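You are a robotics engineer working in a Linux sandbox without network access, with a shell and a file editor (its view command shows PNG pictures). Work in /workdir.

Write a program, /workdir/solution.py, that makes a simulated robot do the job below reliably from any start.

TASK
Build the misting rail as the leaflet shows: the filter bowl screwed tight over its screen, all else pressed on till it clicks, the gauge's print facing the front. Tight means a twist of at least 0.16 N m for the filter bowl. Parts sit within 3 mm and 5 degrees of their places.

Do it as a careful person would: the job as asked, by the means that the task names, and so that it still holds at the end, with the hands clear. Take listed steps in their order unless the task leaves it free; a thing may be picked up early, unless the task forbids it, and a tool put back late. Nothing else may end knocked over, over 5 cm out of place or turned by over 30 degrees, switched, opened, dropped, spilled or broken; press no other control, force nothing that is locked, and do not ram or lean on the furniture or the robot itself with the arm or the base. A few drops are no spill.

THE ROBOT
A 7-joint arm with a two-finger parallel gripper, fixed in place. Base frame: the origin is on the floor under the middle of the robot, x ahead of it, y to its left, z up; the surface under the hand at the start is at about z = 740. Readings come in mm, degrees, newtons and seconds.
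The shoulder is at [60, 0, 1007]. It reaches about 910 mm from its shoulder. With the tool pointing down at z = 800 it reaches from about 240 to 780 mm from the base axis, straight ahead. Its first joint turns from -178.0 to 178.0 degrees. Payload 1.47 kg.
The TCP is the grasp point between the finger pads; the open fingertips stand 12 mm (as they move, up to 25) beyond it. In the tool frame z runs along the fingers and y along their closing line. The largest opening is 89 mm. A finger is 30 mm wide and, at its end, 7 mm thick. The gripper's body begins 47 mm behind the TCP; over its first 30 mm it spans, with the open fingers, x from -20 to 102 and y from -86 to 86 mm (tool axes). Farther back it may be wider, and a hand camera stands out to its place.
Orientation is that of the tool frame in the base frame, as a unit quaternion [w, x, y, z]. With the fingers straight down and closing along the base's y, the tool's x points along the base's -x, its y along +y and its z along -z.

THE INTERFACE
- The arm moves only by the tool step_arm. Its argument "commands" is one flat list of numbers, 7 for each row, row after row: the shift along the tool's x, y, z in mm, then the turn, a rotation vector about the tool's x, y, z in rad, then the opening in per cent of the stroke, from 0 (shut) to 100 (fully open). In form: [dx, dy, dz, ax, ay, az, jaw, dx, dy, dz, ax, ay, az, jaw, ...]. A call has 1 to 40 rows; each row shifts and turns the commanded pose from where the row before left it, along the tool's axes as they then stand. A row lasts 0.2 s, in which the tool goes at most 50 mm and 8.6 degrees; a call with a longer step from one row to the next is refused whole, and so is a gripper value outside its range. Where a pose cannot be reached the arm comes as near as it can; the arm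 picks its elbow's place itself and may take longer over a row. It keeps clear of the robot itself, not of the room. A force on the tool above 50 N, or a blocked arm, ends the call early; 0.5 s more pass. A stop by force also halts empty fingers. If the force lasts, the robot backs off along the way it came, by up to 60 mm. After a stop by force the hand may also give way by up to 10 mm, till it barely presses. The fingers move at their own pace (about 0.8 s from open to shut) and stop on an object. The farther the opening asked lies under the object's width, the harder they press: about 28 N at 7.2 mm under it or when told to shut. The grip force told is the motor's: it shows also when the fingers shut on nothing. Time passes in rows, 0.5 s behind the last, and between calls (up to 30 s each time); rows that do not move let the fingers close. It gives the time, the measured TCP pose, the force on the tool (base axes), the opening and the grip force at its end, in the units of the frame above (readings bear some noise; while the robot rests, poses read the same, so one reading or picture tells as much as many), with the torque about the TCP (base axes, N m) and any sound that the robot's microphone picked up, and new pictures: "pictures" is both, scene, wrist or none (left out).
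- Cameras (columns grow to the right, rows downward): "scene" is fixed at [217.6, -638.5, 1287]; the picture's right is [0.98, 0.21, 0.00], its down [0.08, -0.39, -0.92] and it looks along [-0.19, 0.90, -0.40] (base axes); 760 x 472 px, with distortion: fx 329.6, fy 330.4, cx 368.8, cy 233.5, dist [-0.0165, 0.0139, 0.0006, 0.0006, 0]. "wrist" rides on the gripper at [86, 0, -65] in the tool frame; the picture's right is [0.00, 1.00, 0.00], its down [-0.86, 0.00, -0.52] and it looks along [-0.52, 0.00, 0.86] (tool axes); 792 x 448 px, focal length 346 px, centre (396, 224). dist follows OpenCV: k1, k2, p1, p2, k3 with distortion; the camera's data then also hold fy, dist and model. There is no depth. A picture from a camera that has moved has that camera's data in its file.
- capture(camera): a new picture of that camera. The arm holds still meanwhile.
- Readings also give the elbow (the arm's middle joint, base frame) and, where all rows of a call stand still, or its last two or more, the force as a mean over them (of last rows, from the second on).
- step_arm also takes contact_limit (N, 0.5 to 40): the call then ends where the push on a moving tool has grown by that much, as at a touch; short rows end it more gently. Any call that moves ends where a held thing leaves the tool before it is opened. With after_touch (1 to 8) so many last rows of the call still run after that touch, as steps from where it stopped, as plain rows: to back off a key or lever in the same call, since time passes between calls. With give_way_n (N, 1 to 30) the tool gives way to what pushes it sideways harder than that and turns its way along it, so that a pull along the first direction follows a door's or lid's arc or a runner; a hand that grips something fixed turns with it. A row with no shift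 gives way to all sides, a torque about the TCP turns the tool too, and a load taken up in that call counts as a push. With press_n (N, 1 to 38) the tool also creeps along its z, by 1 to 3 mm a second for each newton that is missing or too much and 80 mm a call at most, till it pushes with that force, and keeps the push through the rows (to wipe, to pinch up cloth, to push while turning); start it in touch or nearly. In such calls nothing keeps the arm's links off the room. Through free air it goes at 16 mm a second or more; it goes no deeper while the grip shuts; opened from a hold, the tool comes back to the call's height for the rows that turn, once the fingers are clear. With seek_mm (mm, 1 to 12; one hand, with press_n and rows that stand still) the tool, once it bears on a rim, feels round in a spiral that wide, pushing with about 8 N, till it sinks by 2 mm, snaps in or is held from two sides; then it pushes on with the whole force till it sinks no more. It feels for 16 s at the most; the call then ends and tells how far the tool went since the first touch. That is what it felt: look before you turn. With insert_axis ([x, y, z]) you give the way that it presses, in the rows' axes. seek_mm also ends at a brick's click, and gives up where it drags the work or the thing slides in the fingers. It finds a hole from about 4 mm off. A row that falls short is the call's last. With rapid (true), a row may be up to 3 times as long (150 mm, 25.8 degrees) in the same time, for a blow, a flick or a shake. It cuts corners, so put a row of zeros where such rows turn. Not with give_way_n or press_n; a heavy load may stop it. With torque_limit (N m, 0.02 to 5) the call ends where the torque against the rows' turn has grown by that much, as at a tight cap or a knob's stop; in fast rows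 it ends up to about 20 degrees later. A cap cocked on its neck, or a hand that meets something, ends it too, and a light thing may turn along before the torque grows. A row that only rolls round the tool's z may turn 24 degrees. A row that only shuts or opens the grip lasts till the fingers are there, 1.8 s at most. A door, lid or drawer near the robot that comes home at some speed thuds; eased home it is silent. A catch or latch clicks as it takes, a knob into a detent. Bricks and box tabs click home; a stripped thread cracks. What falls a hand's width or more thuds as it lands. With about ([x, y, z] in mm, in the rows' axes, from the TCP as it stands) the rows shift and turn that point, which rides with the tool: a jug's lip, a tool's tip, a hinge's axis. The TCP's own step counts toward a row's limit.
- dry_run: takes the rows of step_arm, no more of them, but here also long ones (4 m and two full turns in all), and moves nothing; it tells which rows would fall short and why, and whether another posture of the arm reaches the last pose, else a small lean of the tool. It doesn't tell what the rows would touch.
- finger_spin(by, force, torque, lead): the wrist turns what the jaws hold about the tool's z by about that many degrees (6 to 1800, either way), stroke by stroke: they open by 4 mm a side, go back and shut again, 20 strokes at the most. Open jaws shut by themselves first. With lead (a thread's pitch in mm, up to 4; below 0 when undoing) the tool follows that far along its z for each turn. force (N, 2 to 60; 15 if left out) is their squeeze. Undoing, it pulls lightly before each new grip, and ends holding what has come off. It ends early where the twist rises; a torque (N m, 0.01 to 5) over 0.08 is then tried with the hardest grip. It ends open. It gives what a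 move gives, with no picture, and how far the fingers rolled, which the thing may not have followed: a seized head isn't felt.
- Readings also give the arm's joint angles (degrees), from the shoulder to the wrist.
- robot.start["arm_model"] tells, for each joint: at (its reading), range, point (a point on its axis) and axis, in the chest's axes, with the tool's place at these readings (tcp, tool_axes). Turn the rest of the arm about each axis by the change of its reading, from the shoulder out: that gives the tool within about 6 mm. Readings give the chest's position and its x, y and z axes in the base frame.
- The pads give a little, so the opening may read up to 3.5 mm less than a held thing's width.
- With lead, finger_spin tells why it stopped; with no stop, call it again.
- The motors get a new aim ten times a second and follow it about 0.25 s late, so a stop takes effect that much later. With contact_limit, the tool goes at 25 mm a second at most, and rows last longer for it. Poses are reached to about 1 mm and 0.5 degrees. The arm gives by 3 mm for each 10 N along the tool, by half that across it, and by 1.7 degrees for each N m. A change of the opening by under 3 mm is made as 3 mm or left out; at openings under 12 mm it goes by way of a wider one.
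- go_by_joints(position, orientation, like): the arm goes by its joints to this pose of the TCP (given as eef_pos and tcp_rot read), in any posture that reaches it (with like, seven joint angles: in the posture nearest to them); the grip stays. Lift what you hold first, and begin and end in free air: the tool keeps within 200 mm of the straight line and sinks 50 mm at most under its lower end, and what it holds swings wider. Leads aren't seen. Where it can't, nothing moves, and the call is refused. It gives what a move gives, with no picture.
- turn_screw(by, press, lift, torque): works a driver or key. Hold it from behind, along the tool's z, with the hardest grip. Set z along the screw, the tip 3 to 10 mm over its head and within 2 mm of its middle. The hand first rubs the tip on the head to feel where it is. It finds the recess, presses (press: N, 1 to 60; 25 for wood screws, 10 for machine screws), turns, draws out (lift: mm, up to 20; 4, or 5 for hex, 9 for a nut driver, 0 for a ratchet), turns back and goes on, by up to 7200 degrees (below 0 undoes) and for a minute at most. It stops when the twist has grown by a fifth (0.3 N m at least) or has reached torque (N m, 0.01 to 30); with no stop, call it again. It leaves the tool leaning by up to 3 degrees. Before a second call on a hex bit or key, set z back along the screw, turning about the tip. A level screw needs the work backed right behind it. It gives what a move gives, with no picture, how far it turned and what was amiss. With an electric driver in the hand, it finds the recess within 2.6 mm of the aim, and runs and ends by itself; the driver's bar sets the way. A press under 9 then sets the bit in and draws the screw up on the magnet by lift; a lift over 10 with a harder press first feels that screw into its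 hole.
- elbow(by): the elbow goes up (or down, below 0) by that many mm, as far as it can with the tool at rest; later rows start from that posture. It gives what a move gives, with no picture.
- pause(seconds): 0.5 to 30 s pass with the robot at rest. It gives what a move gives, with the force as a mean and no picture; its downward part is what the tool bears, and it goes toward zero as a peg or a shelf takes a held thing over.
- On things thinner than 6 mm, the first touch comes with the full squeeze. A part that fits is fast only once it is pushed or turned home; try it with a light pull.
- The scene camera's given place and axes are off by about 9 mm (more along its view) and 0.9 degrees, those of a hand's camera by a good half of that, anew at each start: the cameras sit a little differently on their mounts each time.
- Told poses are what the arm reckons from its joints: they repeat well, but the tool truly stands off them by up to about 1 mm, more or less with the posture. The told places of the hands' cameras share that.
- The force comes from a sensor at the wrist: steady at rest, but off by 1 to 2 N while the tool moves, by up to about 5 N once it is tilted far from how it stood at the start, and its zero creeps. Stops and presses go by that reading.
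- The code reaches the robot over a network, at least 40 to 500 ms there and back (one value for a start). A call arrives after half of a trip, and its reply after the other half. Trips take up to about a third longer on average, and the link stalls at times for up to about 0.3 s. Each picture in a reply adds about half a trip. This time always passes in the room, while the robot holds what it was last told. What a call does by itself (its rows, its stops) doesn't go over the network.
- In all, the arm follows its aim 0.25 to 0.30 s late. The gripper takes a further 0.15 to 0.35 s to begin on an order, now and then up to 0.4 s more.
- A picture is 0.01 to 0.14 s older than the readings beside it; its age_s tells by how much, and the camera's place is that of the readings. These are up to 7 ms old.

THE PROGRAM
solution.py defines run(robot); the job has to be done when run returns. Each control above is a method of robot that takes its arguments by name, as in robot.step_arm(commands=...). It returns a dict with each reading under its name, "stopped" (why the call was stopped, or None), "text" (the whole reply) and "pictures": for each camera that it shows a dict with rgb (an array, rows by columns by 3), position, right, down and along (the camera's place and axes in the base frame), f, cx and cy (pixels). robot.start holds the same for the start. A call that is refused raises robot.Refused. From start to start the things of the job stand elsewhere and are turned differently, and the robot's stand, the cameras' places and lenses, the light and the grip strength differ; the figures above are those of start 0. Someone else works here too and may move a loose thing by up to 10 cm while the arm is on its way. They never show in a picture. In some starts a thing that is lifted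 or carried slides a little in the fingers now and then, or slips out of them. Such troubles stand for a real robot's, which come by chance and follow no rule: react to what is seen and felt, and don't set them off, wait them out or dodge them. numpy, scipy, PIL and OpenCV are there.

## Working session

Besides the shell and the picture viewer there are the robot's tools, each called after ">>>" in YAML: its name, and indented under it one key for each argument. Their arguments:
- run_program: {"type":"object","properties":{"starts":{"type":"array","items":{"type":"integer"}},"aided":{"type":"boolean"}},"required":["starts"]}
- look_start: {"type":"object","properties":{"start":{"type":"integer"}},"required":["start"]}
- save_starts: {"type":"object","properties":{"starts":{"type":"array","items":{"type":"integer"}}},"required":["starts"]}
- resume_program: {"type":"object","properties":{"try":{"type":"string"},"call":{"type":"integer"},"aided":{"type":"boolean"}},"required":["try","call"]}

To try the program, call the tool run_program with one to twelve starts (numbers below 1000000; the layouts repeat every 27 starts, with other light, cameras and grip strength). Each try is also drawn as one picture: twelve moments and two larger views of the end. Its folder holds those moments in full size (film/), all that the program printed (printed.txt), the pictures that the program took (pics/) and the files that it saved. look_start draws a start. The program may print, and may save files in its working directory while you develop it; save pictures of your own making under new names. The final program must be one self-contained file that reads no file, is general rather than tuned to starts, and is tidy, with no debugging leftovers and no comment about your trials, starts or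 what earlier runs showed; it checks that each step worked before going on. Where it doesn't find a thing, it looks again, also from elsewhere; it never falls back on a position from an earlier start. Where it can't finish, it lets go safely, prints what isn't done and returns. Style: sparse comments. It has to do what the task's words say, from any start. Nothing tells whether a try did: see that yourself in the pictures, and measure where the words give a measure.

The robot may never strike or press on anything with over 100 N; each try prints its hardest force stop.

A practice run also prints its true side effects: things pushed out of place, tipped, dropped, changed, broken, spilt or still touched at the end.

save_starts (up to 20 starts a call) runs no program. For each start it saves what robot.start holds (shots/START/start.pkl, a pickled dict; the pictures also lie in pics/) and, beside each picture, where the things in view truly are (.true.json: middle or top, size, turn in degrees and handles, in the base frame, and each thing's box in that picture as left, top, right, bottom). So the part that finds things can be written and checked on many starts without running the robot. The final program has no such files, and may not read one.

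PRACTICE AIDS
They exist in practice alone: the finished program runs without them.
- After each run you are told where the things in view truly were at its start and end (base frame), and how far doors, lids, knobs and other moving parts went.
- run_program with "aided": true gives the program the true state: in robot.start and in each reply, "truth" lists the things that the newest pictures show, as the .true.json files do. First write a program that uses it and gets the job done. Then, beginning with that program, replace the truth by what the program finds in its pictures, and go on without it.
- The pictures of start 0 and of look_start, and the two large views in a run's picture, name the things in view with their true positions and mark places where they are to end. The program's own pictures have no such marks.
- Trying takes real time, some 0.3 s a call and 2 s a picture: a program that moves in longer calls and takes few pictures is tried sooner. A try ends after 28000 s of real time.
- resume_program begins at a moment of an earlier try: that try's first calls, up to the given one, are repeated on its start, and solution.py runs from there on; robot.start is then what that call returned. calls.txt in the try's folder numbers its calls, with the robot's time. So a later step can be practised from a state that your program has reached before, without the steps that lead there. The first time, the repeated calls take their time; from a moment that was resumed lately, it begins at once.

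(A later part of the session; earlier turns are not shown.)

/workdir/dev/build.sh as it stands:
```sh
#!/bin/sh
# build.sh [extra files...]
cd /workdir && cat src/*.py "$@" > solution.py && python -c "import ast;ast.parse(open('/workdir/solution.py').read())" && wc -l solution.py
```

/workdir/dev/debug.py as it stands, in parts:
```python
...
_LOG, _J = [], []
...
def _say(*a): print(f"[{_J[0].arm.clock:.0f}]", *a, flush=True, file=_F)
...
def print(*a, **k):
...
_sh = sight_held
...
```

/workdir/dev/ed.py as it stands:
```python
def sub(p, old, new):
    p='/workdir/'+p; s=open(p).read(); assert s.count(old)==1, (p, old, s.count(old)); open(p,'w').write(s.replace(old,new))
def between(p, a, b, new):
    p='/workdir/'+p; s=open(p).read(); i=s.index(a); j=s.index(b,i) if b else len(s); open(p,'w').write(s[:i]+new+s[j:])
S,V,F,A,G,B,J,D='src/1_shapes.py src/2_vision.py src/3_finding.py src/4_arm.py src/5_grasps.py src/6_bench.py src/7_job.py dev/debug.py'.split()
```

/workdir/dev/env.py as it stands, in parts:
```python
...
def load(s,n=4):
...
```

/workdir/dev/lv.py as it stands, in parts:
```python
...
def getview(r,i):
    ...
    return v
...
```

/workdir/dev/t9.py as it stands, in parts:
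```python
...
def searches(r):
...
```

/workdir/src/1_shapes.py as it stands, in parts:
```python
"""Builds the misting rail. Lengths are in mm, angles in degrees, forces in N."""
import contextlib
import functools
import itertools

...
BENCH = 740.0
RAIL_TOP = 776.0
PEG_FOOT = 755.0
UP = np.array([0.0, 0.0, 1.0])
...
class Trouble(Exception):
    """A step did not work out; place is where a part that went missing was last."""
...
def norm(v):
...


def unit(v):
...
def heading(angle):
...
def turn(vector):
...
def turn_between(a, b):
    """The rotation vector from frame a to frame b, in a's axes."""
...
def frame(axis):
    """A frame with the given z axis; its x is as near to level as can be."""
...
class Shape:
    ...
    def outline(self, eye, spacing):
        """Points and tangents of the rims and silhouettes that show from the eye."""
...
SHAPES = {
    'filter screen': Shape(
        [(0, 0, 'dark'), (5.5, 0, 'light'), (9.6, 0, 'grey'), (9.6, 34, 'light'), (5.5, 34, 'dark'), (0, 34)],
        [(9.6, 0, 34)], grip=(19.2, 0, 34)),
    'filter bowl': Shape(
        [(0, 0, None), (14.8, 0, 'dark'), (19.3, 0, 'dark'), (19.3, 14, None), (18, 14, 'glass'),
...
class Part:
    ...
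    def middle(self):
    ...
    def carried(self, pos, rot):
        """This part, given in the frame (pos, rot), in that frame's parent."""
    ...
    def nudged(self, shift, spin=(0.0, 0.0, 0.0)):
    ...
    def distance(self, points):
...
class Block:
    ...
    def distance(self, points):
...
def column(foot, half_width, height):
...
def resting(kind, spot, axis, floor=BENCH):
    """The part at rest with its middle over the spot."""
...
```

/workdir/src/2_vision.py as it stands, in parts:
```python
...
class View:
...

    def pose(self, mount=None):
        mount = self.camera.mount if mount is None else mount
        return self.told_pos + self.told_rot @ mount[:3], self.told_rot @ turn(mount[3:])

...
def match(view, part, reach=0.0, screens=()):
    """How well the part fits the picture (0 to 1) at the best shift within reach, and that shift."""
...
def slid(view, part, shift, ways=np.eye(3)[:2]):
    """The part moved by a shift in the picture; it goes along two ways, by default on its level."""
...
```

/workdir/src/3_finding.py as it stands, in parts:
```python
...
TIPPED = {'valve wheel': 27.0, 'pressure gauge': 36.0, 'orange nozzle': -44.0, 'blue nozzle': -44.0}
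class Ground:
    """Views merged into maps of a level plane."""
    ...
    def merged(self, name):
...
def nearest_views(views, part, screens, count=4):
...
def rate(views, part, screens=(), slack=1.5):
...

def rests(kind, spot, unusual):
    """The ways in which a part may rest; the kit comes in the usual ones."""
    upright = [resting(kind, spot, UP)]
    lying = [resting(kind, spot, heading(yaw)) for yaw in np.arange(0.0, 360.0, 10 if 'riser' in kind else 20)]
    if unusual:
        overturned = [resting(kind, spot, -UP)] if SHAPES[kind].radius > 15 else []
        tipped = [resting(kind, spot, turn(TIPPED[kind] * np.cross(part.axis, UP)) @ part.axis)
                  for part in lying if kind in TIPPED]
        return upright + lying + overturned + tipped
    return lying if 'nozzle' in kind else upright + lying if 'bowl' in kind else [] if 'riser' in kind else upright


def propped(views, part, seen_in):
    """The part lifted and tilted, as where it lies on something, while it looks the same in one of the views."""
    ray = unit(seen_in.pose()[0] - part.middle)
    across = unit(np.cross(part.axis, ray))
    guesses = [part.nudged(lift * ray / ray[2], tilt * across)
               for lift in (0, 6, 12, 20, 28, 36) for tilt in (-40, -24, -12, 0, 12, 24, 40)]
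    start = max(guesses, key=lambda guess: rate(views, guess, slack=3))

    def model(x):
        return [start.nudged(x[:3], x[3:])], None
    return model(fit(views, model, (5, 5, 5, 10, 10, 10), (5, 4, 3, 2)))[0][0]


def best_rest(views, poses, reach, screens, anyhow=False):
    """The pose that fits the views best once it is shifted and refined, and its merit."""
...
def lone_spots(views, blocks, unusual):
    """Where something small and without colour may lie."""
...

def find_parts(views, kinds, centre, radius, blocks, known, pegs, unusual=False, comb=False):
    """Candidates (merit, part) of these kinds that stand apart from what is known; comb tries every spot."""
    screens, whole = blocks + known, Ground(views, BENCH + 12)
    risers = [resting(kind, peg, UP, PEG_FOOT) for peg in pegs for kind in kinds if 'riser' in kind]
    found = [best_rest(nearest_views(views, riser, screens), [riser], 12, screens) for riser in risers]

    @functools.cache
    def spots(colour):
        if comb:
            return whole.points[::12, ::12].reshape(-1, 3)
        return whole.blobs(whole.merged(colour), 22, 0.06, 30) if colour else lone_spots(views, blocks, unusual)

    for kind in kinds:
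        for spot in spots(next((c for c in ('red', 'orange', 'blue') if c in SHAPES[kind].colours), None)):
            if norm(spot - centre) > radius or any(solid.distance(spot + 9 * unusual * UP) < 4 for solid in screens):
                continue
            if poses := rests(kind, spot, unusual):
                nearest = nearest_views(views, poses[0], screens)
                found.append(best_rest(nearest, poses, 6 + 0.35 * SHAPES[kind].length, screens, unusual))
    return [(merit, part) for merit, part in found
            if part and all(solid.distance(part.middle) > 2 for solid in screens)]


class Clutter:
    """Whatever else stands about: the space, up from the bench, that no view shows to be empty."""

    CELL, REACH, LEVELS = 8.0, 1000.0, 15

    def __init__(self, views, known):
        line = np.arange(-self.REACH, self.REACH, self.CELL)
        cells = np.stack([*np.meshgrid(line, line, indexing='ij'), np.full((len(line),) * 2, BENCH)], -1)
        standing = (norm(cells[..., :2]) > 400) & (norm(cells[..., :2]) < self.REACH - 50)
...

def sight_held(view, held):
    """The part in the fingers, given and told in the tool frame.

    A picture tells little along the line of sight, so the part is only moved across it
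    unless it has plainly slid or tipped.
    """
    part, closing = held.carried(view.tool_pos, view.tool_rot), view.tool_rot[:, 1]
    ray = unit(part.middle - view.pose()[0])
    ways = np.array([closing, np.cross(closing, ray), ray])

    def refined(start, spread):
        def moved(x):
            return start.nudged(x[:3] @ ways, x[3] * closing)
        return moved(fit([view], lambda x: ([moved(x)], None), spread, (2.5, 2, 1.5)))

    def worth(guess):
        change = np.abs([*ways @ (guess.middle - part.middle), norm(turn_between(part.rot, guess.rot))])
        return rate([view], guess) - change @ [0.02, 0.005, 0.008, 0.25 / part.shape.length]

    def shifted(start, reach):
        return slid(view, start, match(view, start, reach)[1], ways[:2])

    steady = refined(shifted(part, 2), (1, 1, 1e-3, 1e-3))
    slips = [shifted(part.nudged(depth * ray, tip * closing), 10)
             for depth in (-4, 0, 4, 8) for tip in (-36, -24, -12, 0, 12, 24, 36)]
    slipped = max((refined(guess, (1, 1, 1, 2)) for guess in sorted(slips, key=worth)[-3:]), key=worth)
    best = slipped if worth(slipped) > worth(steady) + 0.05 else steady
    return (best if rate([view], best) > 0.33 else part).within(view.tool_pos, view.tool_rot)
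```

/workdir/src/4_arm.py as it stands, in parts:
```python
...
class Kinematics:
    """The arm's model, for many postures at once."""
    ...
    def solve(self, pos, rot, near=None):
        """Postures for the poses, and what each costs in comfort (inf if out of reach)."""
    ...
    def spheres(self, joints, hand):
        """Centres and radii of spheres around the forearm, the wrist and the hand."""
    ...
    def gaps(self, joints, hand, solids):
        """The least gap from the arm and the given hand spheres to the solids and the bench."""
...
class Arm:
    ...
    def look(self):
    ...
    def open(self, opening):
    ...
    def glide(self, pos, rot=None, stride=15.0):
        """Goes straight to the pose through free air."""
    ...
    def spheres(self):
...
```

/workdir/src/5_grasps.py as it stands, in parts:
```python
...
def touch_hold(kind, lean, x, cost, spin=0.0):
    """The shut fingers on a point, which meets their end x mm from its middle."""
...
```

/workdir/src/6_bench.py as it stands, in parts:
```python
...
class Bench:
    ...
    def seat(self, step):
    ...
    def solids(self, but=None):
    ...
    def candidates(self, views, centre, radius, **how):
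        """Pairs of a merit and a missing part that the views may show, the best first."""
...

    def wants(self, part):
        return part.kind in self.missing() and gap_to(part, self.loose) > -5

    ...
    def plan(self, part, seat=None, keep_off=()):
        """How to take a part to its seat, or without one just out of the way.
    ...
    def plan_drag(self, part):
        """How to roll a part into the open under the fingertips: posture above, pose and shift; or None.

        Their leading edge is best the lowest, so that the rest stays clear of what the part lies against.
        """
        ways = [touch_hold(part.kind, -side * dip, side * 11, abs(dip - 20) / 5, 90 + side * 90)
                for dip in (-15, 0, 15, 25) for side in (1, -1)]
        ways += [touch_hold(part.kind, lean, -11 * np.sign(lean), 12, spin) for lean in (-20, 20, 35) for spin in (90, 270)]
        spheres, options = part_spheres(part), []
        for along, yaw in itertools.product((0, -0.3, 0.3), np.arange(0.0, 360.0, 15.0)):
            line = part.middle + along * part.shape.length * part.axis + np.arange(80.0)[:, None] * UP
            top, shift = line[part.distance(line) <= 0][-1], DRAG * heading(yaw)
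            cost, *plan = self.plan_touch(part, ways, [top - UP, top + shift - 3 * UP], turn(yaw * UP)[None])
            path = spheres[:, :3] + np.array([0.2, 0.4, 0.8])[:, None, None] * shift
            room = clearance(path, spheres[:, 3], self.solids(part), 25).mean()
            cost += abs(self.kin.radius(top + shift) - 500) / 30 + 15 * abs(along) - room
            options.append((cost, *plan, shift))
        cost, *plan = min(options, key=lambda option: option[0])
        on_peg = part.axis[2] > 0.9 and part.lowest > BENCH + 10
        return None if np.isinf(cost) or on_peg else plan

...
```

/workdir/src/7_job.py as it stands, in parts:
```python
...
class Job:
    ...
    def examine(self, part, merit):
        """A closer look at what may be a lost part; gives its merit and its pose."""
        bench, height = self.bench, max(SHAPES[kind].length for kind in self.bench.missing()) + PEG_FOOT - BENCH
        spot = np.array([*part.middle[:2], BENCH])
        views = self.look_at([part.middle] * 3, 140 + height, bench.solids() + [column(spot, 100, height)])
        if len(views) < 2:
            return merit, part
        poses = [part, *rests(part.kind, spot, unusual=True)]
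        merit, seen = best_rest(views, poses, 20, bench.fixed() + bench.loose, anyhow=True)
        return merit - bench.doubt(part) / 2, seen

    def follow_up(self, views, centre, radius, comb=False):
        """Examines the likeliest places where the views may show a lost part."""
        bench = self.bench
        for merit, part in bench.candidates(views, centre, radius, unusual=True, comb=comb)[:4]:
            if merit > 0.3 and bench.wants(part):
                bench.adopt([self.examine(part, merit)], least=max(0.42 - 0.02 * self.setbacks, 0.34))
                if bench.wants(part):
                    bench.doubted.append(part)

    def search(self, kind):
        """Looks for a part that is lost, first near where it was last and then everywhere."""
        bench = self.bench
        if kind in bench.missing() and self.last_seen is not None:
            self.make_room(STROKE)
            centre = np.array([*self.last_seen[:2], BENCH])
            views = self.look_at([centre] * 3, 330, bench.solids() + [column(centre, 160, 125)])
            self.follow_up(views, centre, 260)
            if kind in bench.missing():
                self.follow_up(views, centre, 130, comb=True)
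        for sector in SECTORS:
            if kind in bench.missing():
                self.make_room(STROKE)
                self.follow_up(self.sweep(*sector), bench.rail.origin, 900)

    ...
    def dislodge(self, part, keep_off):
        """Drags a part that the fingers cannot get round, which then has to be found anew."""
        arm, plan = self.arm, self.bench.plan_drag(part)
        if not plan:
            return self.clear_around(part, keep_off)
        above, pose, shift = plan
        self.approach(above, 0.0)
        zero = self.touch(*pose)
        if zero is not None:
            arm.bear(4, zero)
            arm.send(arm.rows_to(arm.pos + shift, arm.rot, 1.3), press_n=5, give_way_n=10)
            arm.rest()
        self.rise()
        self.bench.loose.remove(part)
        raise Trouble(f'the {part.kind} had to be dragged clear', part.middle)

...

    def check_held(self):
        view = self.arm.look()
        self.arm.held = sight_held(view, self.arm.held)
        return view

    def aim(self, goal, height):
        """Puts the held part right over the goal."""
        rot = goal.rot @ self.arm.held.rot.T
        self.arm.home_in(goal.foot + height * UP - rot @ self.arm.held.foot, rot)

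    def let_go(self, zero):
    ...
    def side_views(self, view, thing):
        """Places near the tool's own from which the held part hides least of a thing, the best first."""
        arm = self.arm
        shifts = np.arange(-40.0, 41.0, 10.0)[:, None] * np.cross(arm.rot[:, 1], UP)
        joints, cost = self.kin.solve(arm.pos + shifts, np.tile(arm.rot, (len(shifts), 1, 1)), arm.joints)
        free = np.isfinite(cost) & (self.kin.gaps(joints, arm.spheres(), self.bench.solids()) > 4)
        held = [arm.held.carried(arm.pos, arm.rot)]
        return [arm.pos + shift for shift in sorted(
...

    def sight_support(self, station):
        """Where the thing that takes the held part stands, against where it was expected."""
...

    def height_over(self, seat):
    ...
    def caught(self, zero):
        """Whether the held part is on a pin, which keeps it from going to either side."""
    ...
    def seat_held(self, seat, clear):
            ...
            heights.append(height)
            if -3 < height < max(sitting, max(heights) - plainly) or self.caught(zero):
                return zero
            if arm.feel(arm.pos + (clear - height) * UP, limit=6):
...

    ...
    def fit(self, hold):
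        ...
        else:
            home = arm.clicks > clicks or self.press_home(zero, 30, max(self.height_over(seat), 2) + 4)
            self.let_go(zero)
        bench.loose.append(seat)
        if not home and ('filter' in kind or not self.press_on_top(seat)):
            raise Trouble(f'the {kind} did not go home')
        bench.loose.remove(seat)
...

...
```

View /workdir/pics/m.png

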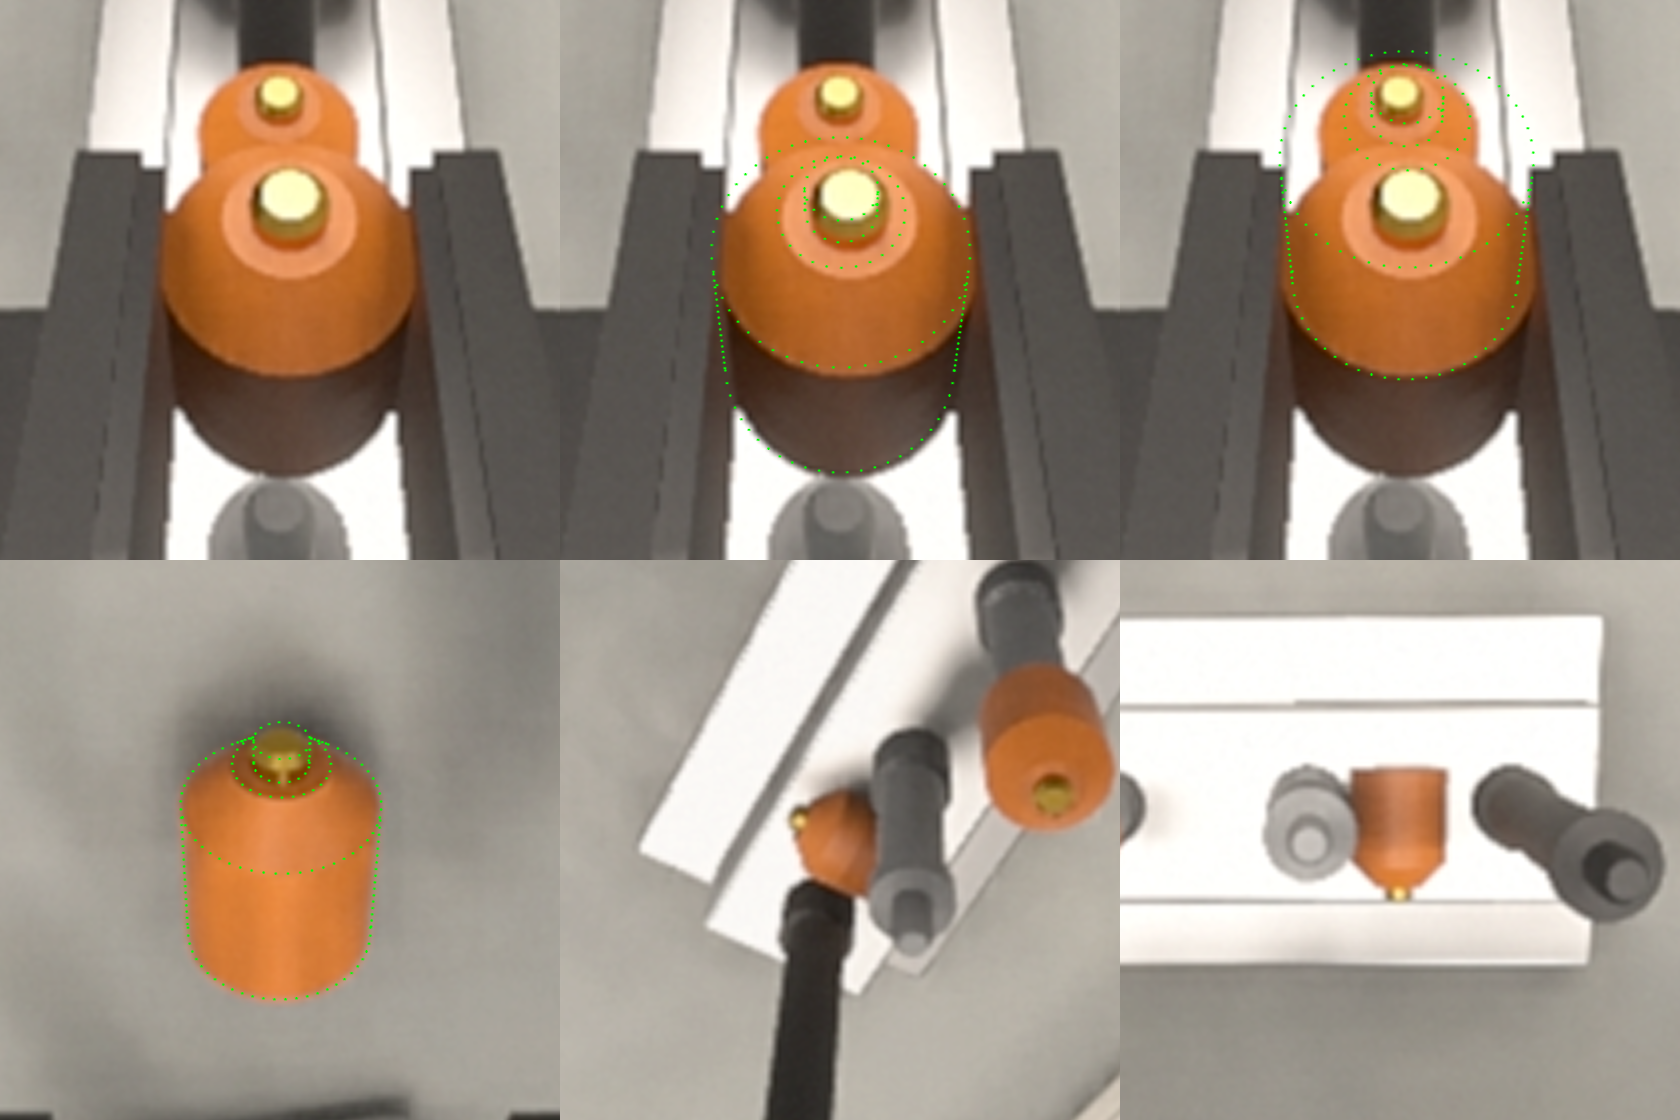

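```bash
cd /workdir && cat > /tmp/e.py <<'EOF'
exec(open('/workdir/dev/ed.py').read())
sub(S, 'import contextlib\n', 'import contextlib\nimport copy\n')
sub(V, '''    def pose(self, mount=None):
''', '''    def from_tool(self):
        """The same picture, with all places told in the tool frame."""
        view = copy.copy(self)
        view.told_pos, view.told_rot = (self.told_pos - self.tool_pos) @ self.tool_rot, self.tool_rot.T @ self.told_rot
        view.tool_pos, view.tool_rot = np.zeros(3), np.eye(3)
        return view

    def pose(self, mount=None):
''')
between(F, 'def sight_held(', None, '''def sight_held(views, held):
    """The part in the fingers, given and told in the tool frame.

    A picture tells little along the line of sight, so the part is only moved across it
    unless it has plainly slid or tipped.
    """
    views, closing = [view.from_tool() for view in views], np.array([0.0, 1.0, 0.0])
    ray = unit(held.middle - views[0].pose()[0])
    ways = np.array([closing, np.cross(closing, ray), ray])

    def refined(start, spread):
        def moved(x):
            return start.nudged(x[:3] @ ways, x[3] * closing)
        return moved(fit(views, lambda x: ([moved(x)], None), spread, (2.5, 2, 1.5)))

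    def worth(guess):
        change = np.abs([*ways @ (guess.middle - held.middle), norm(turn_between(held.rot, guess.rot))])
        return rate(views, guess) - change @ [0.02, 0.005, 0.008, 0.25 / held.shape.length]

    def shifted(start, reach):
        return max((slid(view, start, match(view, start, reach)[1], ways[:2]) for view in views), key=worth)

    steady = refined(shifted(held, 2), (1, 1, 1e-3, 1e-3))
    slips = [shifted(held.nudged(depth * ray, tip * closing), 10)
             for depth in (-4, 0, 4, 8) for tip in (-36, -24, -12, 0, 12, 24, 36)]
    slipped = max((refined(guess, (1, 1, 1, 2)) for guess in sorted(slips, key=worth)[-3:]), key=worth)
    best = slipped if worth(slipped) > worth(steady) + 0.05 else steady
    return best if rate(views, best) > 0.33 else held
''')
between(J, '    def check_held(self):', '    def aim(self', '''    def free_shifts(self, shifts):
        """Those of the shifts that the tool can make without coming near anything."""
        arm = self.arm
        places = arm.pos + np.vstack([share * shifts for share in (0.35, 0.7, 1)])
        joints, cost = self.kin.solve(places, np.tile(arm.rot, (len(places), 1, 1)), arm.joints)
        free = np.isfinite(cost) & (self.kin.gaps(joints, arm.spheres(), self.bench.solids()) > 4)
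        return shifts[free.reshape(3, -1).all(0) | (norm(shifts) == 0)]

    def check_held(self):
        """Notes how the part sits in the fingers; where it seems to have slid, against two backgrounds."""
        arm, view = self.arm, self.arm.look()
        seen = sight_held([view], arm.held)
        if norm(seen.foot - arm.held.foot) > 2.5 or norm(seen.axis - arm.held.axis) > 0.08:
            shifts = [side * arm.rot[:, 1] + up * UP for up in (10, 40) for side in (30, -30, 18, -18)] + [40 * UP]
            for shift in self.free_shifts(np.array(shifts))[:1]:
                arm.glide(view.tool_pos + shift)
                seen = sight_held([view, arm.look()], arm.held)
                arm.glide(view.tool_pos)
        arm.held = seen
        return view

''')
between(J, '        shifts = np.arange(-40.0, 41.0, 10.0)[:, None]', '    def sight_support', '''        shifts = self.free_shifts(np.arange(-40.0, 41.0, 10.0)[:, None] * np.cross(arm.rot[:, 1], UP))
        held = [arm.held.carried(arm.pos, arm.rot)]
        return [arm.pos + shift for shift in sorted(
            shifts, key=lambda shift: norm(shift) / 200 - outline(view, thing.nudged(-shift), held)[2])]

''')
sub(J, '''            if -3 < height < max(sitting, max(heights) - plainly) or self.caught(zero):
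''', '''            if -3 < height < max(sitting, max(heights) - plainly) or (height < clear - 2.5 and self.caught(zero)):
''')
sub(J, '''max(self.height_over(seat), 2) + 4)
            self.let_go(zero)
''', '''max(self.height_over(seat), 2) + 4)
            if not home and (arm.force - zero)[2] < 6:
                raise Trouble(f'the {kind} slid off its place')
            self.let_go(zero)
''')
sub(D, '''def sight_held(view, held):
    r = _sh(view, held)
    _say(f"  held #{_J[0].arm.npic} m{rate([view], r.carried(view.tool_pos, view.tool_rot)):.2f}''', '''def sight_held(views, held):
    r = _sh(views, held); view = views[0]
    _say(f"  held #{_J[0].arm.npic} n{len(views)} m{rate([view], r.carried(view.tool_pos, view.tool_rot)):.2f}''')
EOF
python /tmp/e.py; grep -h "caught  -> True" runs/0[34]*/log.txt | awk '{print $NF}' | sort -n | tr '\n' ' '
```

```text
782.2 782.6 782.7 782.7 782.8 783.0 783.2 784.0 784.2 837.2 838.0 838.0 838.5 838.7 838.7 838.8 839.0 839.0 839.0 839.2 839.2 839.2 839.3 839.4 839.4 839.4 839.4 839.5 839.5 839.5 839.7 839.8 839.8 840.0 840.1 840.2 840.4 840.5 840.6 840.7 841.1 841.5 847.5 877.3 877.7 877.8 878.1 878.1 878.5 878.5 878.6 878.9 878.9 879.0 879.0 879.0 879.1 879.2 879.2 879.3 879.3 879.4 879.4 879.5 879.5 879.6 879.7 879.7 879.8 879.8 880.0 880.3 880.5 880.6 880.6 880.6 880.9 881.1 881.8 
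```

```bash
cd /workdir && cat > /tmp/e.py <<'EOF'
exec(open('/workdir/dev/ed.py').read())
between(F, 'def rests(', 'def propped(', '''def rests(kind, spot, unusual):
    """The ways in which a part may rest on a spot; the kit comes in the usual ones."""
    upright, level = [UP], list(heading(np.arange(0.0, 360.0, 10 if 'riser' in kind else 20)))
    if unusual:
        overturned = [-UP] if SHAPES[kind].radius > 15 else []
        tipped = [turn(TIPPED[kind] * np.cross(axis, UP)) @ axis for axis in level if kind in TIPPED]
        axes = upright + level + overturned + tipped
    else:
        axes = level if 'nozzle' in kind else upright + level if 'bowl' in kind else [] if 'riser' in kind else upright
    return [resting(kind, spot, axis, spot[2]) for axis in axes]


''')
between(F, 'def find_parts(', 'class Clutter:', '''def find_parts(views, kinds, centre, radius, blocks, known, pegs, unusual=False, spots=None):
    """Candidates (merit, part) of these kinds that stand apart from what is known, on likely spots or given ones."""
    screens, whole = blocks + known, Ground(views, BENCH + 12)
    risers = [resting(kind, peg, UP, PEG_FOOT) for peg in pegs for kind in kinds if 'riser' in kind]
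    found = [best_rest(nearest_views(views, riser, screens), [riser], 12, screens) for riser in risers]

    @functools.cache
    def likely(colour):
        blobs = whole.blobs(whole.merged(colour), 22, 0.06, 30) if colour else lone_spots(views, blocks, unusual)
        return [blob - 12 * UP for blob in blobs]

    for kind in kinds:
        colour = next((c for c in ('red', 'orange', 'blue') if c in SHAPES[kind].colours), None)
        for spot in spots or likely(colour):
            above = spot + (21 if unusual else 12) * UP
            if norm(spot - centre) > radius or any(solid.distance(above) < 4 for solid in screens):
                continue
            if poses := rests(kind, spot, unusual):
                nearest = nearest_views(views, poses[0], screens)
                found.append(best_rest(nearest, poses, 6 + 0.35 * SHAPES[kind].length, screens, unusual))
    return [(merit, part) for merit, part in found
            if part and all(solid.distance(part.middle) > 2 for solid in screens)]


''')
sub(B, '''    def wants(self, part):
''', '''    def all_spots(self, centre):
        """Spots close together on the bench around a centre, and on top of the manifold."""
        grid = [centre + [x, y, 0] for x in range(-108, 109, 36) for y in range(-108, 109, 36)]
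        return grid + [self.rail.origin + along * self.rail.rot[:, 0] for along in np.arange(-164.0, 170, 21)]

    def wants(self, part):
''')
sub(J, 'def follow_up(self, views, centre, radius, comb=False):', 'def follow_up(self, views, centre, radius, spots=None):')
sub(J, 'unusual=True, comb=comb)', 'unusual=True, spots=spots)')
sub(J, 'self.follow_up(views, centre, 130, comb=True)', 'self.follow_up(views, centre, 140, bench.all_spots(centre))')
sub(J, '''        spot = np.array([*part.middle[:2], BENCH])
''', '''        spot = np.array([*part.middle[:2], RAIL_TOP if part.lowest > RAIL_TOP - 1 else BENCH])
''')
sub(B, '''        ways += [touch_hold(part.kind, lean, -11 * np.sign(lean), 12, spin) for lean in (-20, 20, 35) for spin in (90, 270)]
''', '''        ways += [touch_hold(part.kind, lean, x, 12, spin + about) for about in (0, 180)
                 for lean, x, spin in ((-20, 11, 90), (20, -11, 90), (35, -11, 90), (60, -15, 0))]
''')
sub(J, 'press_n=5, give_way_n=10)', 'press_n=5, give_way_n=10,\n                     insert_axis=(-UP @ arm.rot).tolist())')
EOF
python /tmp/e.py; cat > /tmp/q.py <<'EOF'
import sys; sys.argv=sys.argv[:1]
exec(open('/workdir/dev/t9.py').read())
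r='040_start11'
v=getview(r,77); v2=getview(r,76)
st=pickle.load(open(glob.glob('/workdir/shots/2/start.pkl')[0],'rb'))
n=sight_held([v],v.held); print(n.middle-v.held.middle)
for idx,V,b,kind,T,spot in searches(r):
    if idx[0]<81: continue
    t=time.time(); C=b.candidates(V,spot,140,unusual=True,spots=b.all_spots(spot)); print(idx,time.time()-t,[(round(m,2),p.middle,p.axis) for m,p in C[:3]])
    part=C[0][1]; b.kin=Kinematics(st); b.loose.append(part); b.clutter=column(np.array([-900,-900,740.]),5,5); b.spots=np.array([[450,0,740.],[450,350,740.]]); b.border=np.array([[1,0,-2000.]])
    print(b.plan(part,b.seat(b.done))); print(b.plan_drag(part))
    break
EOF
python /tmp/q.py
```

```text
[4.85 0.46 5.27]
[81, 82, 83] 18.740318775177002 [(np.float64(0.52), array([672.19,  71.44, 786.  ]), array([-1.  , -0.01,  0.  ])), (np.float64(0.03), array([705.31, 104.91, 751.32]), array([-0.02,  0.72, -0.69])), (np.float64(0.02), array([703.66, 192.96, 751.32]), array([ 0.65,  0.3 , -0.69]))]
(<x.Hold object at 0x7ff198a45e10>, array([[ 0.87,  0.5 ,  0.  ],
       [-0.5 ,  0.87,  0.  ],
       [ 0.  ,  0.  ,  1.  ]]), array([ -27.89,   57.94,   17.46,   74.85,   55.24,   85.  , -130.05]), <x.Part object at 0x7ff198a46e40>)
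None
```

```bash
cd /workdir && dev/build.sh dev/debug.py dev/x3.py
```

```text
2292 solution.py
```

>>> run_program:
  starts: [22,11,2,9]
  aided: true

```text
start 22: the program ran to its end; ended at 2508 s after 1267 calls; force stops 0; side effects: mr nozzle on the floor; picture: runs/041_start22/film.png
truly, at the start (base frame, mm): mist manifold middle [676.0, 333.0, 768.0], turned -89.0 degrees; filter screen middle [551.0, 447.0, 757.0], turned 15.0 degrees; filter bowl middle [664.0, 567.0, 759.0], turned -30.0 degrees; valve wheel middle [444.0, 190.0, 753.0], turned 109.0 degrees; pressure gauge middle [564.0, 504.0, 755.0], turned -23.0 degrees; long riser middle [538.0, 369.0, 808.0], turned -92.0 degrees; blue nozzle middle [484.0, 75.0, 750.0], turned -151.0 degrees; short riser middle [533.0, 238.0, 788.0], turned -92.0 degrees; orange nozzle middle [608.0, 21.0, 750.0], turned -13.0 degrees; short riser middle [535.0, 282.0, 788.0], turned -92.0 degrees; orange nozzle middle [593.0, 179.0, 750.0], turned 59.0 degrees; long riser middle [536.0, 326.0, 808.0], turned -92.0 degrees; blue nozzle middle [615.0, 105.0, 750.0], turned 109.0 degrees; peg strip middle [535.0, 304.0, 753.0], turned -92.0 degrees
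truly, at the end (base frame, mm): mist manifold middle [629.0, 281.0, 768.0], turned -89.0 degrees; filter screen middle [626.0, 412.0, 801.0], turned -1.0 degrees; filter bowl middle [626.0, 413.0, 804.0], turned -33.0 degrees; valve wheel middle [627.0, 358.0, 789.0], turned 100.0 degrees; pressure gauge middle [629.0, 303.0, 791.0], turned -89.0 degrees; long riser middle [633.0, 127.0, 830.0], turned -150.0 degrees; blue nozzle middle [484.0, 75.0, 750.0], turned -151.0 degrees; short riser middle [632.0, 169.0, 810.0], turned -176.0 degrees; short riser middle [631.0, 211.0, 810.0], turned -111.0 degrees; orange nozzle middle [631.0, 211.0, 845.0], turned -135.0 degrees; long riser middle [630.0, 253.0, 830.0], turned -100.0 degrees; blue nozzle middle [559.0, 72.0, 750.0], turned -1.0 degrees
Setback: TEST dropped the short riser.
Setback: the short riser had to be dragged clear.
Setback: TEST dropped the long riser.
Setback: TEST dropped the long riser.
Setback: the long riser had to be dragged clear.
Setback: TEST dropped the orange nozzle.
Setback: the orange nozzle left the fingers.
Setback: the orange nozzle left the fingers.
Setback: the orange nozzle was not found.
Setback: the orange nozzle was not found.
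Setback: the orange nozzle was not found.
Setback: the orange nozzle was not found.
Setback: the orange nozzle was not found.
Setback: the orange nozzle was not found.
Setback: the orange nozzle was not found.
Setback: the orange nozzle was not found.
Not fitted: orange nozzle, blue nozzle, blue nozzle

start 11: the program ran to its end; ended at 2684 s after 1173 calls; force stops 0; side effects: none; picture: runs/041_start11/film.png
truly, at the start (base frame, mm): mist manifold middle [704.0, 225.0, 768.0], turned -90.0 degrees; filter screen middle [555.0, 351.0, 757.0], turned -143.0 degrees; filter bowl middle [746.0, 513.0, 759.0], turned 144.0 degrees; valve wheel middle [476.0, 528.0, 753.0], turned 25.0 degrees; pressure gauge middle [509.0, 416.0, 755.0], turned -135.0 degrees; long riser middle [517.0, 253.0, 808.0], turned -80.0 degrees; blue nozzle middle [440.0, -33.0, 750.0], turned -139.0 degrees; short riser middle [541.0, 123.0, 788.0], turned -80.0 degrees; orange nozzle middle [640.0, -39.0, 750.0], turned -104.0 degrees; short riser middle [533.0, 167.0, 788.0], turned -80.0 degrees; orange nozzle middle [455.0, 158.0, 750.0], turned 106.0 degrees; long riser middle [525.0, 210.0, 808.0], turned -80.0 degrees; blue nozzle middle [598.0, 198.0, 750.0], turned -95.0 degrees; peg strip middle [529.0, 188.0, 753.0], turned -80.0 degrees
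truly, at the end (base frame, mm): mist manifold middle [675.0, 201.0, 768.0], turned -89.0 degrees; filter screen middle [673.0, 332.0, 801.0], turned -139.0 degrees; filter bowl middle [674.0, 333.0, 804.0], turned 50.0 degrees; valve wheel middle [674.0, 278.0, 789.0], turned -13.0 degrees; pressure gauge middle [675.0, 223.0, 791.0], turned -90.0 degrees; long riser middle [675.0, 173.0, 830.0], turned -104.0 degrees; blue nozzle middle [675.0, 173.0, 885.0], turned -170.0 degrees; short riser middle [676.0, 89.0, 810.0], turned -30.0 degrees; orange nozzle middle [676.0, 131.0, 845.0], turned -159.0 degrees; short riser middle [676.0, 131.0, 810.0], turned -99.0 degrees; orange nozzle middle [676.0, 89.0, 845.0], turned 56.0 degrees; long riser middle [677.0, 47.0, 830.0], turned 118.0 degrees; blue nozzle middle [677.0, 47.0, 885.0], turned -180.0 degrees
Setback: the pressure gauge is not where it was seen.
Setback: TEST dropped the short riser.
Setback: the short riser was not found.
Setback: the short riser had to be dragged clear.
Setback: TEST dropped the long riser.
Setback: TEST dropped the long riser.
Setback: the long riser had to be dragged clear.
Setback: TEST dropped the orange nozzle.
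Setback: the orange nozzle had to be dragged clear.
Setback: TEST dropped the orange nozzle.
Setback: the orange nozzle had to be dragged clear.
Setback: the orange nozzle had to be dragged clear.
The misting rail is built.

start 2: the program ran to its end; ended at 2184 s after 841 calls; force stops 0; side effects: none; picture: runs/041_start2/film.png
truly, at the start (base frame, mm): mist manifold middle [301.0, 501.0, 768.0], turned -171.0 degrees; filter screen middle [-11.0, 559.0, 757.0], turned -84.0 degrees; filter bowl middle [68.0, 569.0, 759.0], turned 10.0 degrees; valve wheel middle [-10.0, 621.0, 753.0], turned -34.0 degrees; pressure gauge middle [132.0, 314.0, 755.0], turned 46.0 degrees; long riser middle [321.0, 385.0, 808.0], turned -25.0 degrees; blue nozzle middle [525.0, 478.0, 750.0], turned -87.0 degrees; short riser middle [441.0, 329.0, 788.0], turned -25.0 degrees; orange nozzle middle [580.0, 399.0, 750.0], turned -64.0 degrees; short riser middle [401.0, 347.0, 788.0], turned -25.0 degrees; orange nozzle middle [587.0, 343.0, 750.0], turned -2.0 degrees; long riser middle [361.0, 366.0, 808.0], turned -25.0 degrees; blue nozzle middle [521.0, 295.0, 750.0], turned -18.0 degrees; peg strip middle [381.0, 357.0, 753.0], turned -25.0 degrees; misting rail leaflet middle [378.0, 720.0, 873.0], turned 2.0 degrees
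truly, at the end (base frame, mm): mist manifold middle [302.0, 501.0, 768.0], turned -171.0 degrees; filter screen middle [432.0, 521.0, 801.0], turned -125.0 degrees; filter bowl middle [432.0, 521.0, 804.0], turned -36.0 degrees; valve wheel middle [378.0, 513.0, 789.0], turned -3.0 degrees; pressure gauge middle [323.0, 504.0, 791.0], turned -171.0 degrees; long riser middle [322.0, 385.0, 808.0], turned -25.0 degrees; blue nozzle middle [525.0, 478.0, 750.0], turned -87.0 degrees; short riser middle [398.0, 291.0, 748.0], turned -113.0 degrees; orange nozzle middle [580.0, 399.0, 750.0], turned -64.0 degrees; short riser middle [232.0, 490.0, 810.0], turned 4.0 degrees; orange nozzle middle [587.0, 343.0, 750.0], turned -2.0 degrees; long riser middle [362.0, 366.0, 808.0], turned -25.0 degrees; blue nozzle middle [521.0, 295.0, 750.0], turned -18.0 degrees
Setback: TEST dropped the short riser.
Setback: the short riser had to be dragged clear.
Setback: the short riser is not where it was seen.
Setback: the short riser is not where it was seen.
Setback: the short riser was not found.
Setback: the short riser was not found.
Setback: the short riser was not found.
Setback: the short riser was not found.
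Setback: the short riser was not found.
Setback: the short riser was not found.
Setback: the short riser was not found.
Not fitted: short riser, long riser, long riser, orange nozzle, orange nozzle, blue nozzle, blue nozzle

start 9: the program ran to its end; ended at 2236 s after 891 calls; force stops 0; side effects: none; picture: runs/041_start9/film.png
truly, at the start (base frame, mm): mist manifold middle [719.0, 123.0, 768.0], turned 116.0 degrees; filter screen middle [559.0, 482.0, 757.0], turned -60.0 degrees; filter bowl middle [775.0, 439.0, 759.0], turned -172.0 degrees; valve wheel middle [700.0, 507.0, 753.0], turned -13.0 degrees; pressure gauge middle [645.0, 378.0, 755.0], turned 58.0 degrees; long riser middle [530.0, 282.0, 808.0], turned -84.0 degrees; blue nozzle middle [495.0, -42.0, 750.0], turned -141.0 degrees; short riser middle [544.0, 151.0, 788.0], turned -84.0 degrees; orange nozzle middle [571.0, -48.0, 750.0], turned -15.0 degrees; short riser middle [540.0, 195.0, 788.0], turned -84.0 degrees; orange nozzle middle [629.0, -132.0, 750.0], turned -161.0 degrees; long riser middle [535.0, 238.0, 808.0], turned -84.0 degrees; blue nozzle middle [509.0, -96.0, 750.0], turned -120.0 degrees; pale slat middle [723.0, -395.0, 747.0], turned 1.0 degrees
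truly, at the end (base frame, mm): mist manifold middle [702.0, 121.0, 768.0], turned 116.0 degrees; filter screen middle [759.0, 1.0, 801.0], turned -101.0 degrees; filter bowl middle [759.0, 1.0, 804.0], turned -47.0 degrees; valve wheel middle [735.0, 51.0, 789.0], turned -118.0 degrees; pressure gauge middle [711.0, 101.0, 791.0], turned 115.0 degrees; long riser middle [690.0, 146.0, 830.0], turned -100.0 degrees; blue nozzle middle [495.0, -42.0, 750.0], turned -141.0 degrees; short riser middle [653.0, 222.0, 810.0], turned 133.0 degrees; orange nozzle middle [571.0, -48.0, 750.0], turned -15.0 degrees; short riser middle [672.0, 184.0, 810.0], turned -109.0 degrees; orange nozzle middle [629.0, -132.0, 750.0], turned -161.0 degrees; long riser middle [630.0, 156.0, 748.0], turned 26.0 degrees; blue nozzle middle [509.0, -96.0, 750.0], turned -120.0 degrees; peg strip middle [538.0, 217.0, 753.0], turned -84.0 degrees
Setback: TEST dropped the short riser.
Setback: the short riser had to be dragged clear.
Setback: the short riser had to be dragged clear.
Setback: the short riser had to be dragged clear.
Setback: the short riser had to be dragged clear.
Setback: the short riser had to be dragged clear.
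Setback: TEST dropped the long riser.
Setback: TEST dropped the long riser.
Setback: the long riser had to be dragged clear.
Setback: the long riser had to be dragged clear.
Setback: the long riser had to be dragged clear.
Setback: the long riser had to be dragged clear.
Setback: the long riser had to be dragged clear.
Setback: the long riser had to be dragged clear.
Setback: the long riser had to be dragged clear.
Setback: the long riser had to be dragged clear.
Setback: the long riser had to be dragged clear.
Not fitted: long riser, orange nozzle, orange nozzle, blue nozzle, blue nozzle
```

```bash
cd /workdir && n=$(grep -n "TEST dropped the orange" runs/041_start22/log.txt | head -1| cut -d: -f1); grep -n "" runs/041_start22/log.txt | sed -n "$((n-1)),$((n+44))p" | grep -v "adopt\|bear " | cut -c1-250; echo; n=$(grep -n "dragged" runs/041_start2/log.txt | head -1| cut -d: -f1); grep -n "" runs/041_start2/log.txt | sed -n "$((n-6)),$((n+24))p" | grep -v "adopt\|bear " | cut -c1-200; echo;  grep "plan_drag" runs/041_start9/log.txt | cut -c1-200
```

```text
210:[1422] TEST lays orange nozzle@[492.6 255.9 765. ]/[-0.03, -1.0, 0.0]
211:>>> Setback: TEST dropped the orange nozzle.
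212:[1460] examine (orange nozzle@[498.  259.4 750. ]/[-0.11, -0.99, 0.0] 0.61) -> (0.61 orange nozzle@[497.5 259.5 750. ]/[-0.07, -1.0, 0.0]) #96 4s
214:[1460] plan (orange nozzle@[537.5 153.7 750. ]/[-0.71, -0.71, 0.0] orange nozzle@[629.8 212.1 831. ] ()) -> (hold(75,w20,c1.1) . . None)  7s
215:[1476] sight  -> (0.73 orange nozzle@[532.1 156.3 750. ]/[-0.72, -0.7, 0.0]) #97 
216:[1476] plan (orange nozzle@[532.1 156.3 750. ]/[-0.72, -0.7, 0.0] orange nozzle@[629.8 212.1 831. ] ()) -> (hold(60,w20,c1.6) . . None)  6s
217:[1485] sight  -> (0.66 orange nozzle@[531.7 155.9 750. ]/[-0.71, -0.7, 0.0]) #98 
218:[1495]   shut 19.6
219:[1502]   refusal go_by_joints it found no way there; nothing moved [ 46.8  29.4 -48.8 140.2 -12.5 -19.8 108.2] [ 104.    65.  -126.7  138.4  -79.6  -61.8  111.5]
220:[1518]   TRUTH #99 orange nozzle d(tool) [-1.7  0.5  1.1] dz -2.0 tilt 1 (thought 0) lean 60
221:[1518]   held #99 n1 m0.54 dmid(tool) [-1.1 -0.4 -1. ] tip -0.0
222:[1522]   TRUTH #100 orange nozzle d(tool) [-0.3  1.4  2. ] dz -1.2 tilt 1 (thought 0) lean 60
223:[1522]   held #100 n1 m0.58 dmid(tool) [-0.3  0.2 -0.3] tip -0.0
224:[1522] sight_support  -> ([-0.7 -0.5  0. ] .)  
225:[1529]   feel True left [-0.3 -0.4 16.7] F [-0.  -1.   0.1]
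228:[1542] caught  -> True z 841.0 
229:[1542]   press from depth allowance 14.0
230:[1548]    ! snap None
232:[1550]   LANDED orange nozzle lean 60 err x 0.4 y 0.4 z 1.4
234:[1555] plan (orange nozzle@[497.5 259.5 750. ]/[-0.07, -1.0, 0.0] orange nozzle@[630.8 170.2 831. ] ()) -> (hold(skew -30,w27,c5.0) . . orange nozzle@[442.5 156.  750. ]/[1.0, 0.0, 0.0])  
235:[1567] sight  -> (0.60 orange nozzle@[497.8 259.3 750. ]/[-0.08, -1.0, 0.0]) #101 
236:[1578]   shut 26.8
237:[1579]    ! None stopped in row 8: the held thing left the tool; the commanded pose is now the measured one
238:[1579]   LOST orange nozzle from [485.2 246.6 766.5] at [485.4 246.7 809.8] ['take', '_dr', '_g', 'glide', 'send', '_c', 'call'] , -1.2, 40.2, -144.6] | elbow: [182.0, 65.0, 1269.9] | joints allow a turn about the tool's z of: [360.0, -70.0] | ch
239:>>> Setback: the orange nozzle left the fingers.
240:[1612] examine (orange nozzle@[492.  274.7 750. ]/[0.14, 0.99, 0.0] 0.61) -> (0.58 orange nozzle@[491.9 274.6 750.5]/[0.14, 0.99, -0.03]) #107 3s
242:[1612] plan (orange nozzle@[491.9 274.6 750.5]/[0.14, 0.99, -0.03] orange nozzle@[630.8 170.2 831. ] ()) -> (hold(skew 135,w27,c5.0) . . orange nozzle@[442.5 156.  750. ]/[1.0, 0.0, 0.0])  
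243:[1621] sight  -> (0.66 orange nozzle@[490.6 274.9 750.5]/[0.19, 0.98, -0.03]) #108 
244:[1631]   shut 27.2
245:[1636]    ! thud the held thing left the tool; the commanded pose is now the measured one
246:[1636]   LOST orange nozzle from [481.7 291.  813.2] at [456. 164. 815.] ['_n3', 'next_step', 'g', 'set_down', 'carry', 'travel', 'swing'] .0 | grasp_force: 22.1 | joint angles: [20.3, 6.1, 0.8, 138.4, 8.1, 33.9, -75.5] | elbow: [138.1, 29.0, 129
247:>>> Setback: the orange nozzle left the fingers.
248:[1637]    ! thud None
249:>>> Setback: the orange nozzle was not found.
250:>>> Setback: the orange nozzle was not found.
251:>>> Setback: the orange nozzle was not found.
252:>>> Setback: the orange nozzle was not found.
253:>>> Setback: the orange nozzle was not found.
254:>>> Setback: the orange nozzle was not found.
255:>>> Setback: the orange nozzle was not found.

89:[610] plan (short riser@[377.9 319.7 748.4]/[0.91, -0.41, 0.0] short riser@[189.8 485.1 776. ] ()) -> None  3s
90:[610] plan_drag (short riser@[377.9 319.7 748.4]/[0.91, -0.41, 0.0]) -> (. ([408.4 306.  781.7] .) [-31.8 -31.8   0. ])  4s
91:[632]   feel True left [-0.2  0.6  8.2] F [-0.1  0.1 -0.4]
92:[632] touch ([408.4 306.  781.7] .) -> [-0.2 -0.  -0.3]  
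94:>>> Setback: the short riser had to be dragged clear.
95:[693] examine (short riser@[367.2 306.6 748.4]/[0.87, -0.5, 0.0] 0.37) -> (0.46 short riser@[366.3 303.8 748.4]/[0.93, -0.37, 0.0]) #46 5s
97:[693] plan (short riser@[366.3 303.8 748.4]/[0.93, -0.37, 0.0] short riser@[189.8 485.1 776. ] ()) -> (hold(105,w16,c2.5) . . short riser@[237.5 372.  748.4]/[-1.0, 0.0, 0.0])  
98:[709] sight  -> (0.64 short riser@[367.2 305.8 748.4]/[0.91, -0.41, 0.0]) #47 
99:[718]   feel True left [-0.3 -1.   1.9] F [ 0.1  0.4 -0.5]
100:>>> Setback: the short riser is not where it was seen.
101:[768] examine (short riser@[366.8 306.7 748.4]/[0.89, -0.46, 0.0] 0.34) -> (0.45 short riser@[367.1 305.9 748.4]/[0.91, -0.41, 0.0]) #53 5s
103:[768] plan (short riser@[367.1 305.9 748.4]/[0.91, -0.41, 0.0] short riser@[189.8 485.1 776. ] ()) -> (hold(-105,w16,c2.5) . . short riser@[227.7 395.7 748.4]/[-0.71, -0.71, 0.0])  
104:[783] sight  -> (0.68 short riser@[367.  305.5 748.4]/[0.91, -0.4, 0.0]) #54 
105:[792]   feel True left [-0.2 -0.2  2.2] F [-0.2 -0.2 -0.3]
106:>>> Setback: the short riser is not where it was seen.
107:[843] examine (short riser@[249.3 458.2 748.4]/[0.99, 0.16, 0.0] 0.36) -> (0.24 short riser@[292.3 469.8 748.4]/[-0.98, -0.21, 0.0]) #60 
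109:[856] examine (short riser@[301.2 466.9 748.4]/[0.99, 0.16, 0.0] 0.35) -> (0.21 short riser@[306.1 471.4 748.4]/[0.99, 0.13, 0.0]) #63 
111:[871] examine (short riser@[148.8 454.8 748.4]/[0.99, -0.15, 0.0] 0.33) -> (0.26 short riser@[160.3 431.7 748.4]/[0.97, 0.22, 0.0]) #66 
113:[990] examine (short riser@[344.4 247.5 740. ] 0.40) -> (0.25 short riser@[349.3 196.1 748.4]/[0.04, 1.0, 0.0]) #82 
115:>>> Setback: the short riser was not found.
116:[1099] examine (short riser@[295.7 452.1 748.4]/[-1.0, -0.07, 0.0] 0.40) -> (0.21 short riser@[236.1 443.5 748.4]/[0.98, 0.22, 0.0]) #102 
118:[1208] examine (short riser@[340.8 254.2 748.4]/[0.09, -1.0, 0.0] 0.34) -> (0.28 short riser@[343.8 251.1 748.4]/[0.05, -1.0, 0.0]) #118 3s

[664] plan_drag (short riser@[581.3 215.3 748.4]/[-0.23, 0.97, 0.0]) -> (. ([571.5 247.3 781.6] .) [ 11.6 -43.5   0. ])  5s
[757] plan_drag (short riser@[583.2 183.2 748.4]/[-0.22, 0.98, 0.0]) -> (. ([579.  200.6 781.3] .) [ 11.6 -43.5   0. ])  5s
[850] plan_drag (short riser@[588.8 169.9 748.4]/[-0.25, 0.97, 0.0]) -> (. ([579.5 206.6 781.3] .) [ 11.6 -43.5   0. ])  4s
[955] plan_drag (short riser@[591.5 143.3 748.4]/[-0.23, 0.97, 0.0]) -> (. ([581.7 179.8 781.3] .) [ 22.5 -39.    0. ])  4s
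[1042] plan_drag (short riser@[605.  121.3 748.4]/[-0.31, 0.95, 0.0]) -> (. ([594.6 153.  781.7] .) [ 22.5 -39.    0. ])  4s
[1470] plan_drag (long riser@[603.5 205.2 748.4]/[0.44, -0.9, 0.0]) -> (. ([627.  157.  781.7] .) [-22.5 -39.    0. ])  4s
[1564] plan_drag (long riser@[603.7 205.1 748.4]/[0.44, -0.9, 0.0]) -> (. ([627.2 157.  781.7] .) [-22.5 -39.    0. ])  4s
[1656] plan_drag (long riser@[603.8 205.1 748.4]/[0.44, -0.9, 0.0]) -> (. ([627.4 157.  781.7] .) [-22.5 -39.    0. ])  4s
[1745] plan_drag (long riser@[604.4 204.8 748.4]/[0.44, -0.9, 0.0]) -> (. ([627.9 156.6 781.7] .) [-22.5 -39.    0. ])  3s
[1833] plan_drag (long riser@[604.4 204.5 748.4]/[0.44, -0.9, 0.0]) -> (. ([628.  156.5 781.7] .) [-22.5 -39.    0. ])  4s
[1922] plan_drag (long riser@[604.6 204.6 748.4]/[0.44, -0.9, 0.01]) -> (. ([628.2 156.5 782.1] .) [-22.5 -39.    0. ])  4s
[2013] plan_drag (long riser@[604.7 204.4 748.4]/[0.44, -0.9, 0.0]) -> (. ([628.4 156.3 781.7] .) [-22.5 -39.    0. ])  4s
[2102] plan_drag (long riser@[604.7 204.3 748.4]/[0.44, -0.9, 0.0]) -> (. ([628.4 156.3 781.7] .) [-22.5 -39.    0. ])  4s
[2195] plan_drag (long riser@[604.9 204.3 748.4]/[0.44, -0.9, 0.0]) -> (. ([628.5 156.2 781.7] .) [-31.8 -31.8   0. ])  4s
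```

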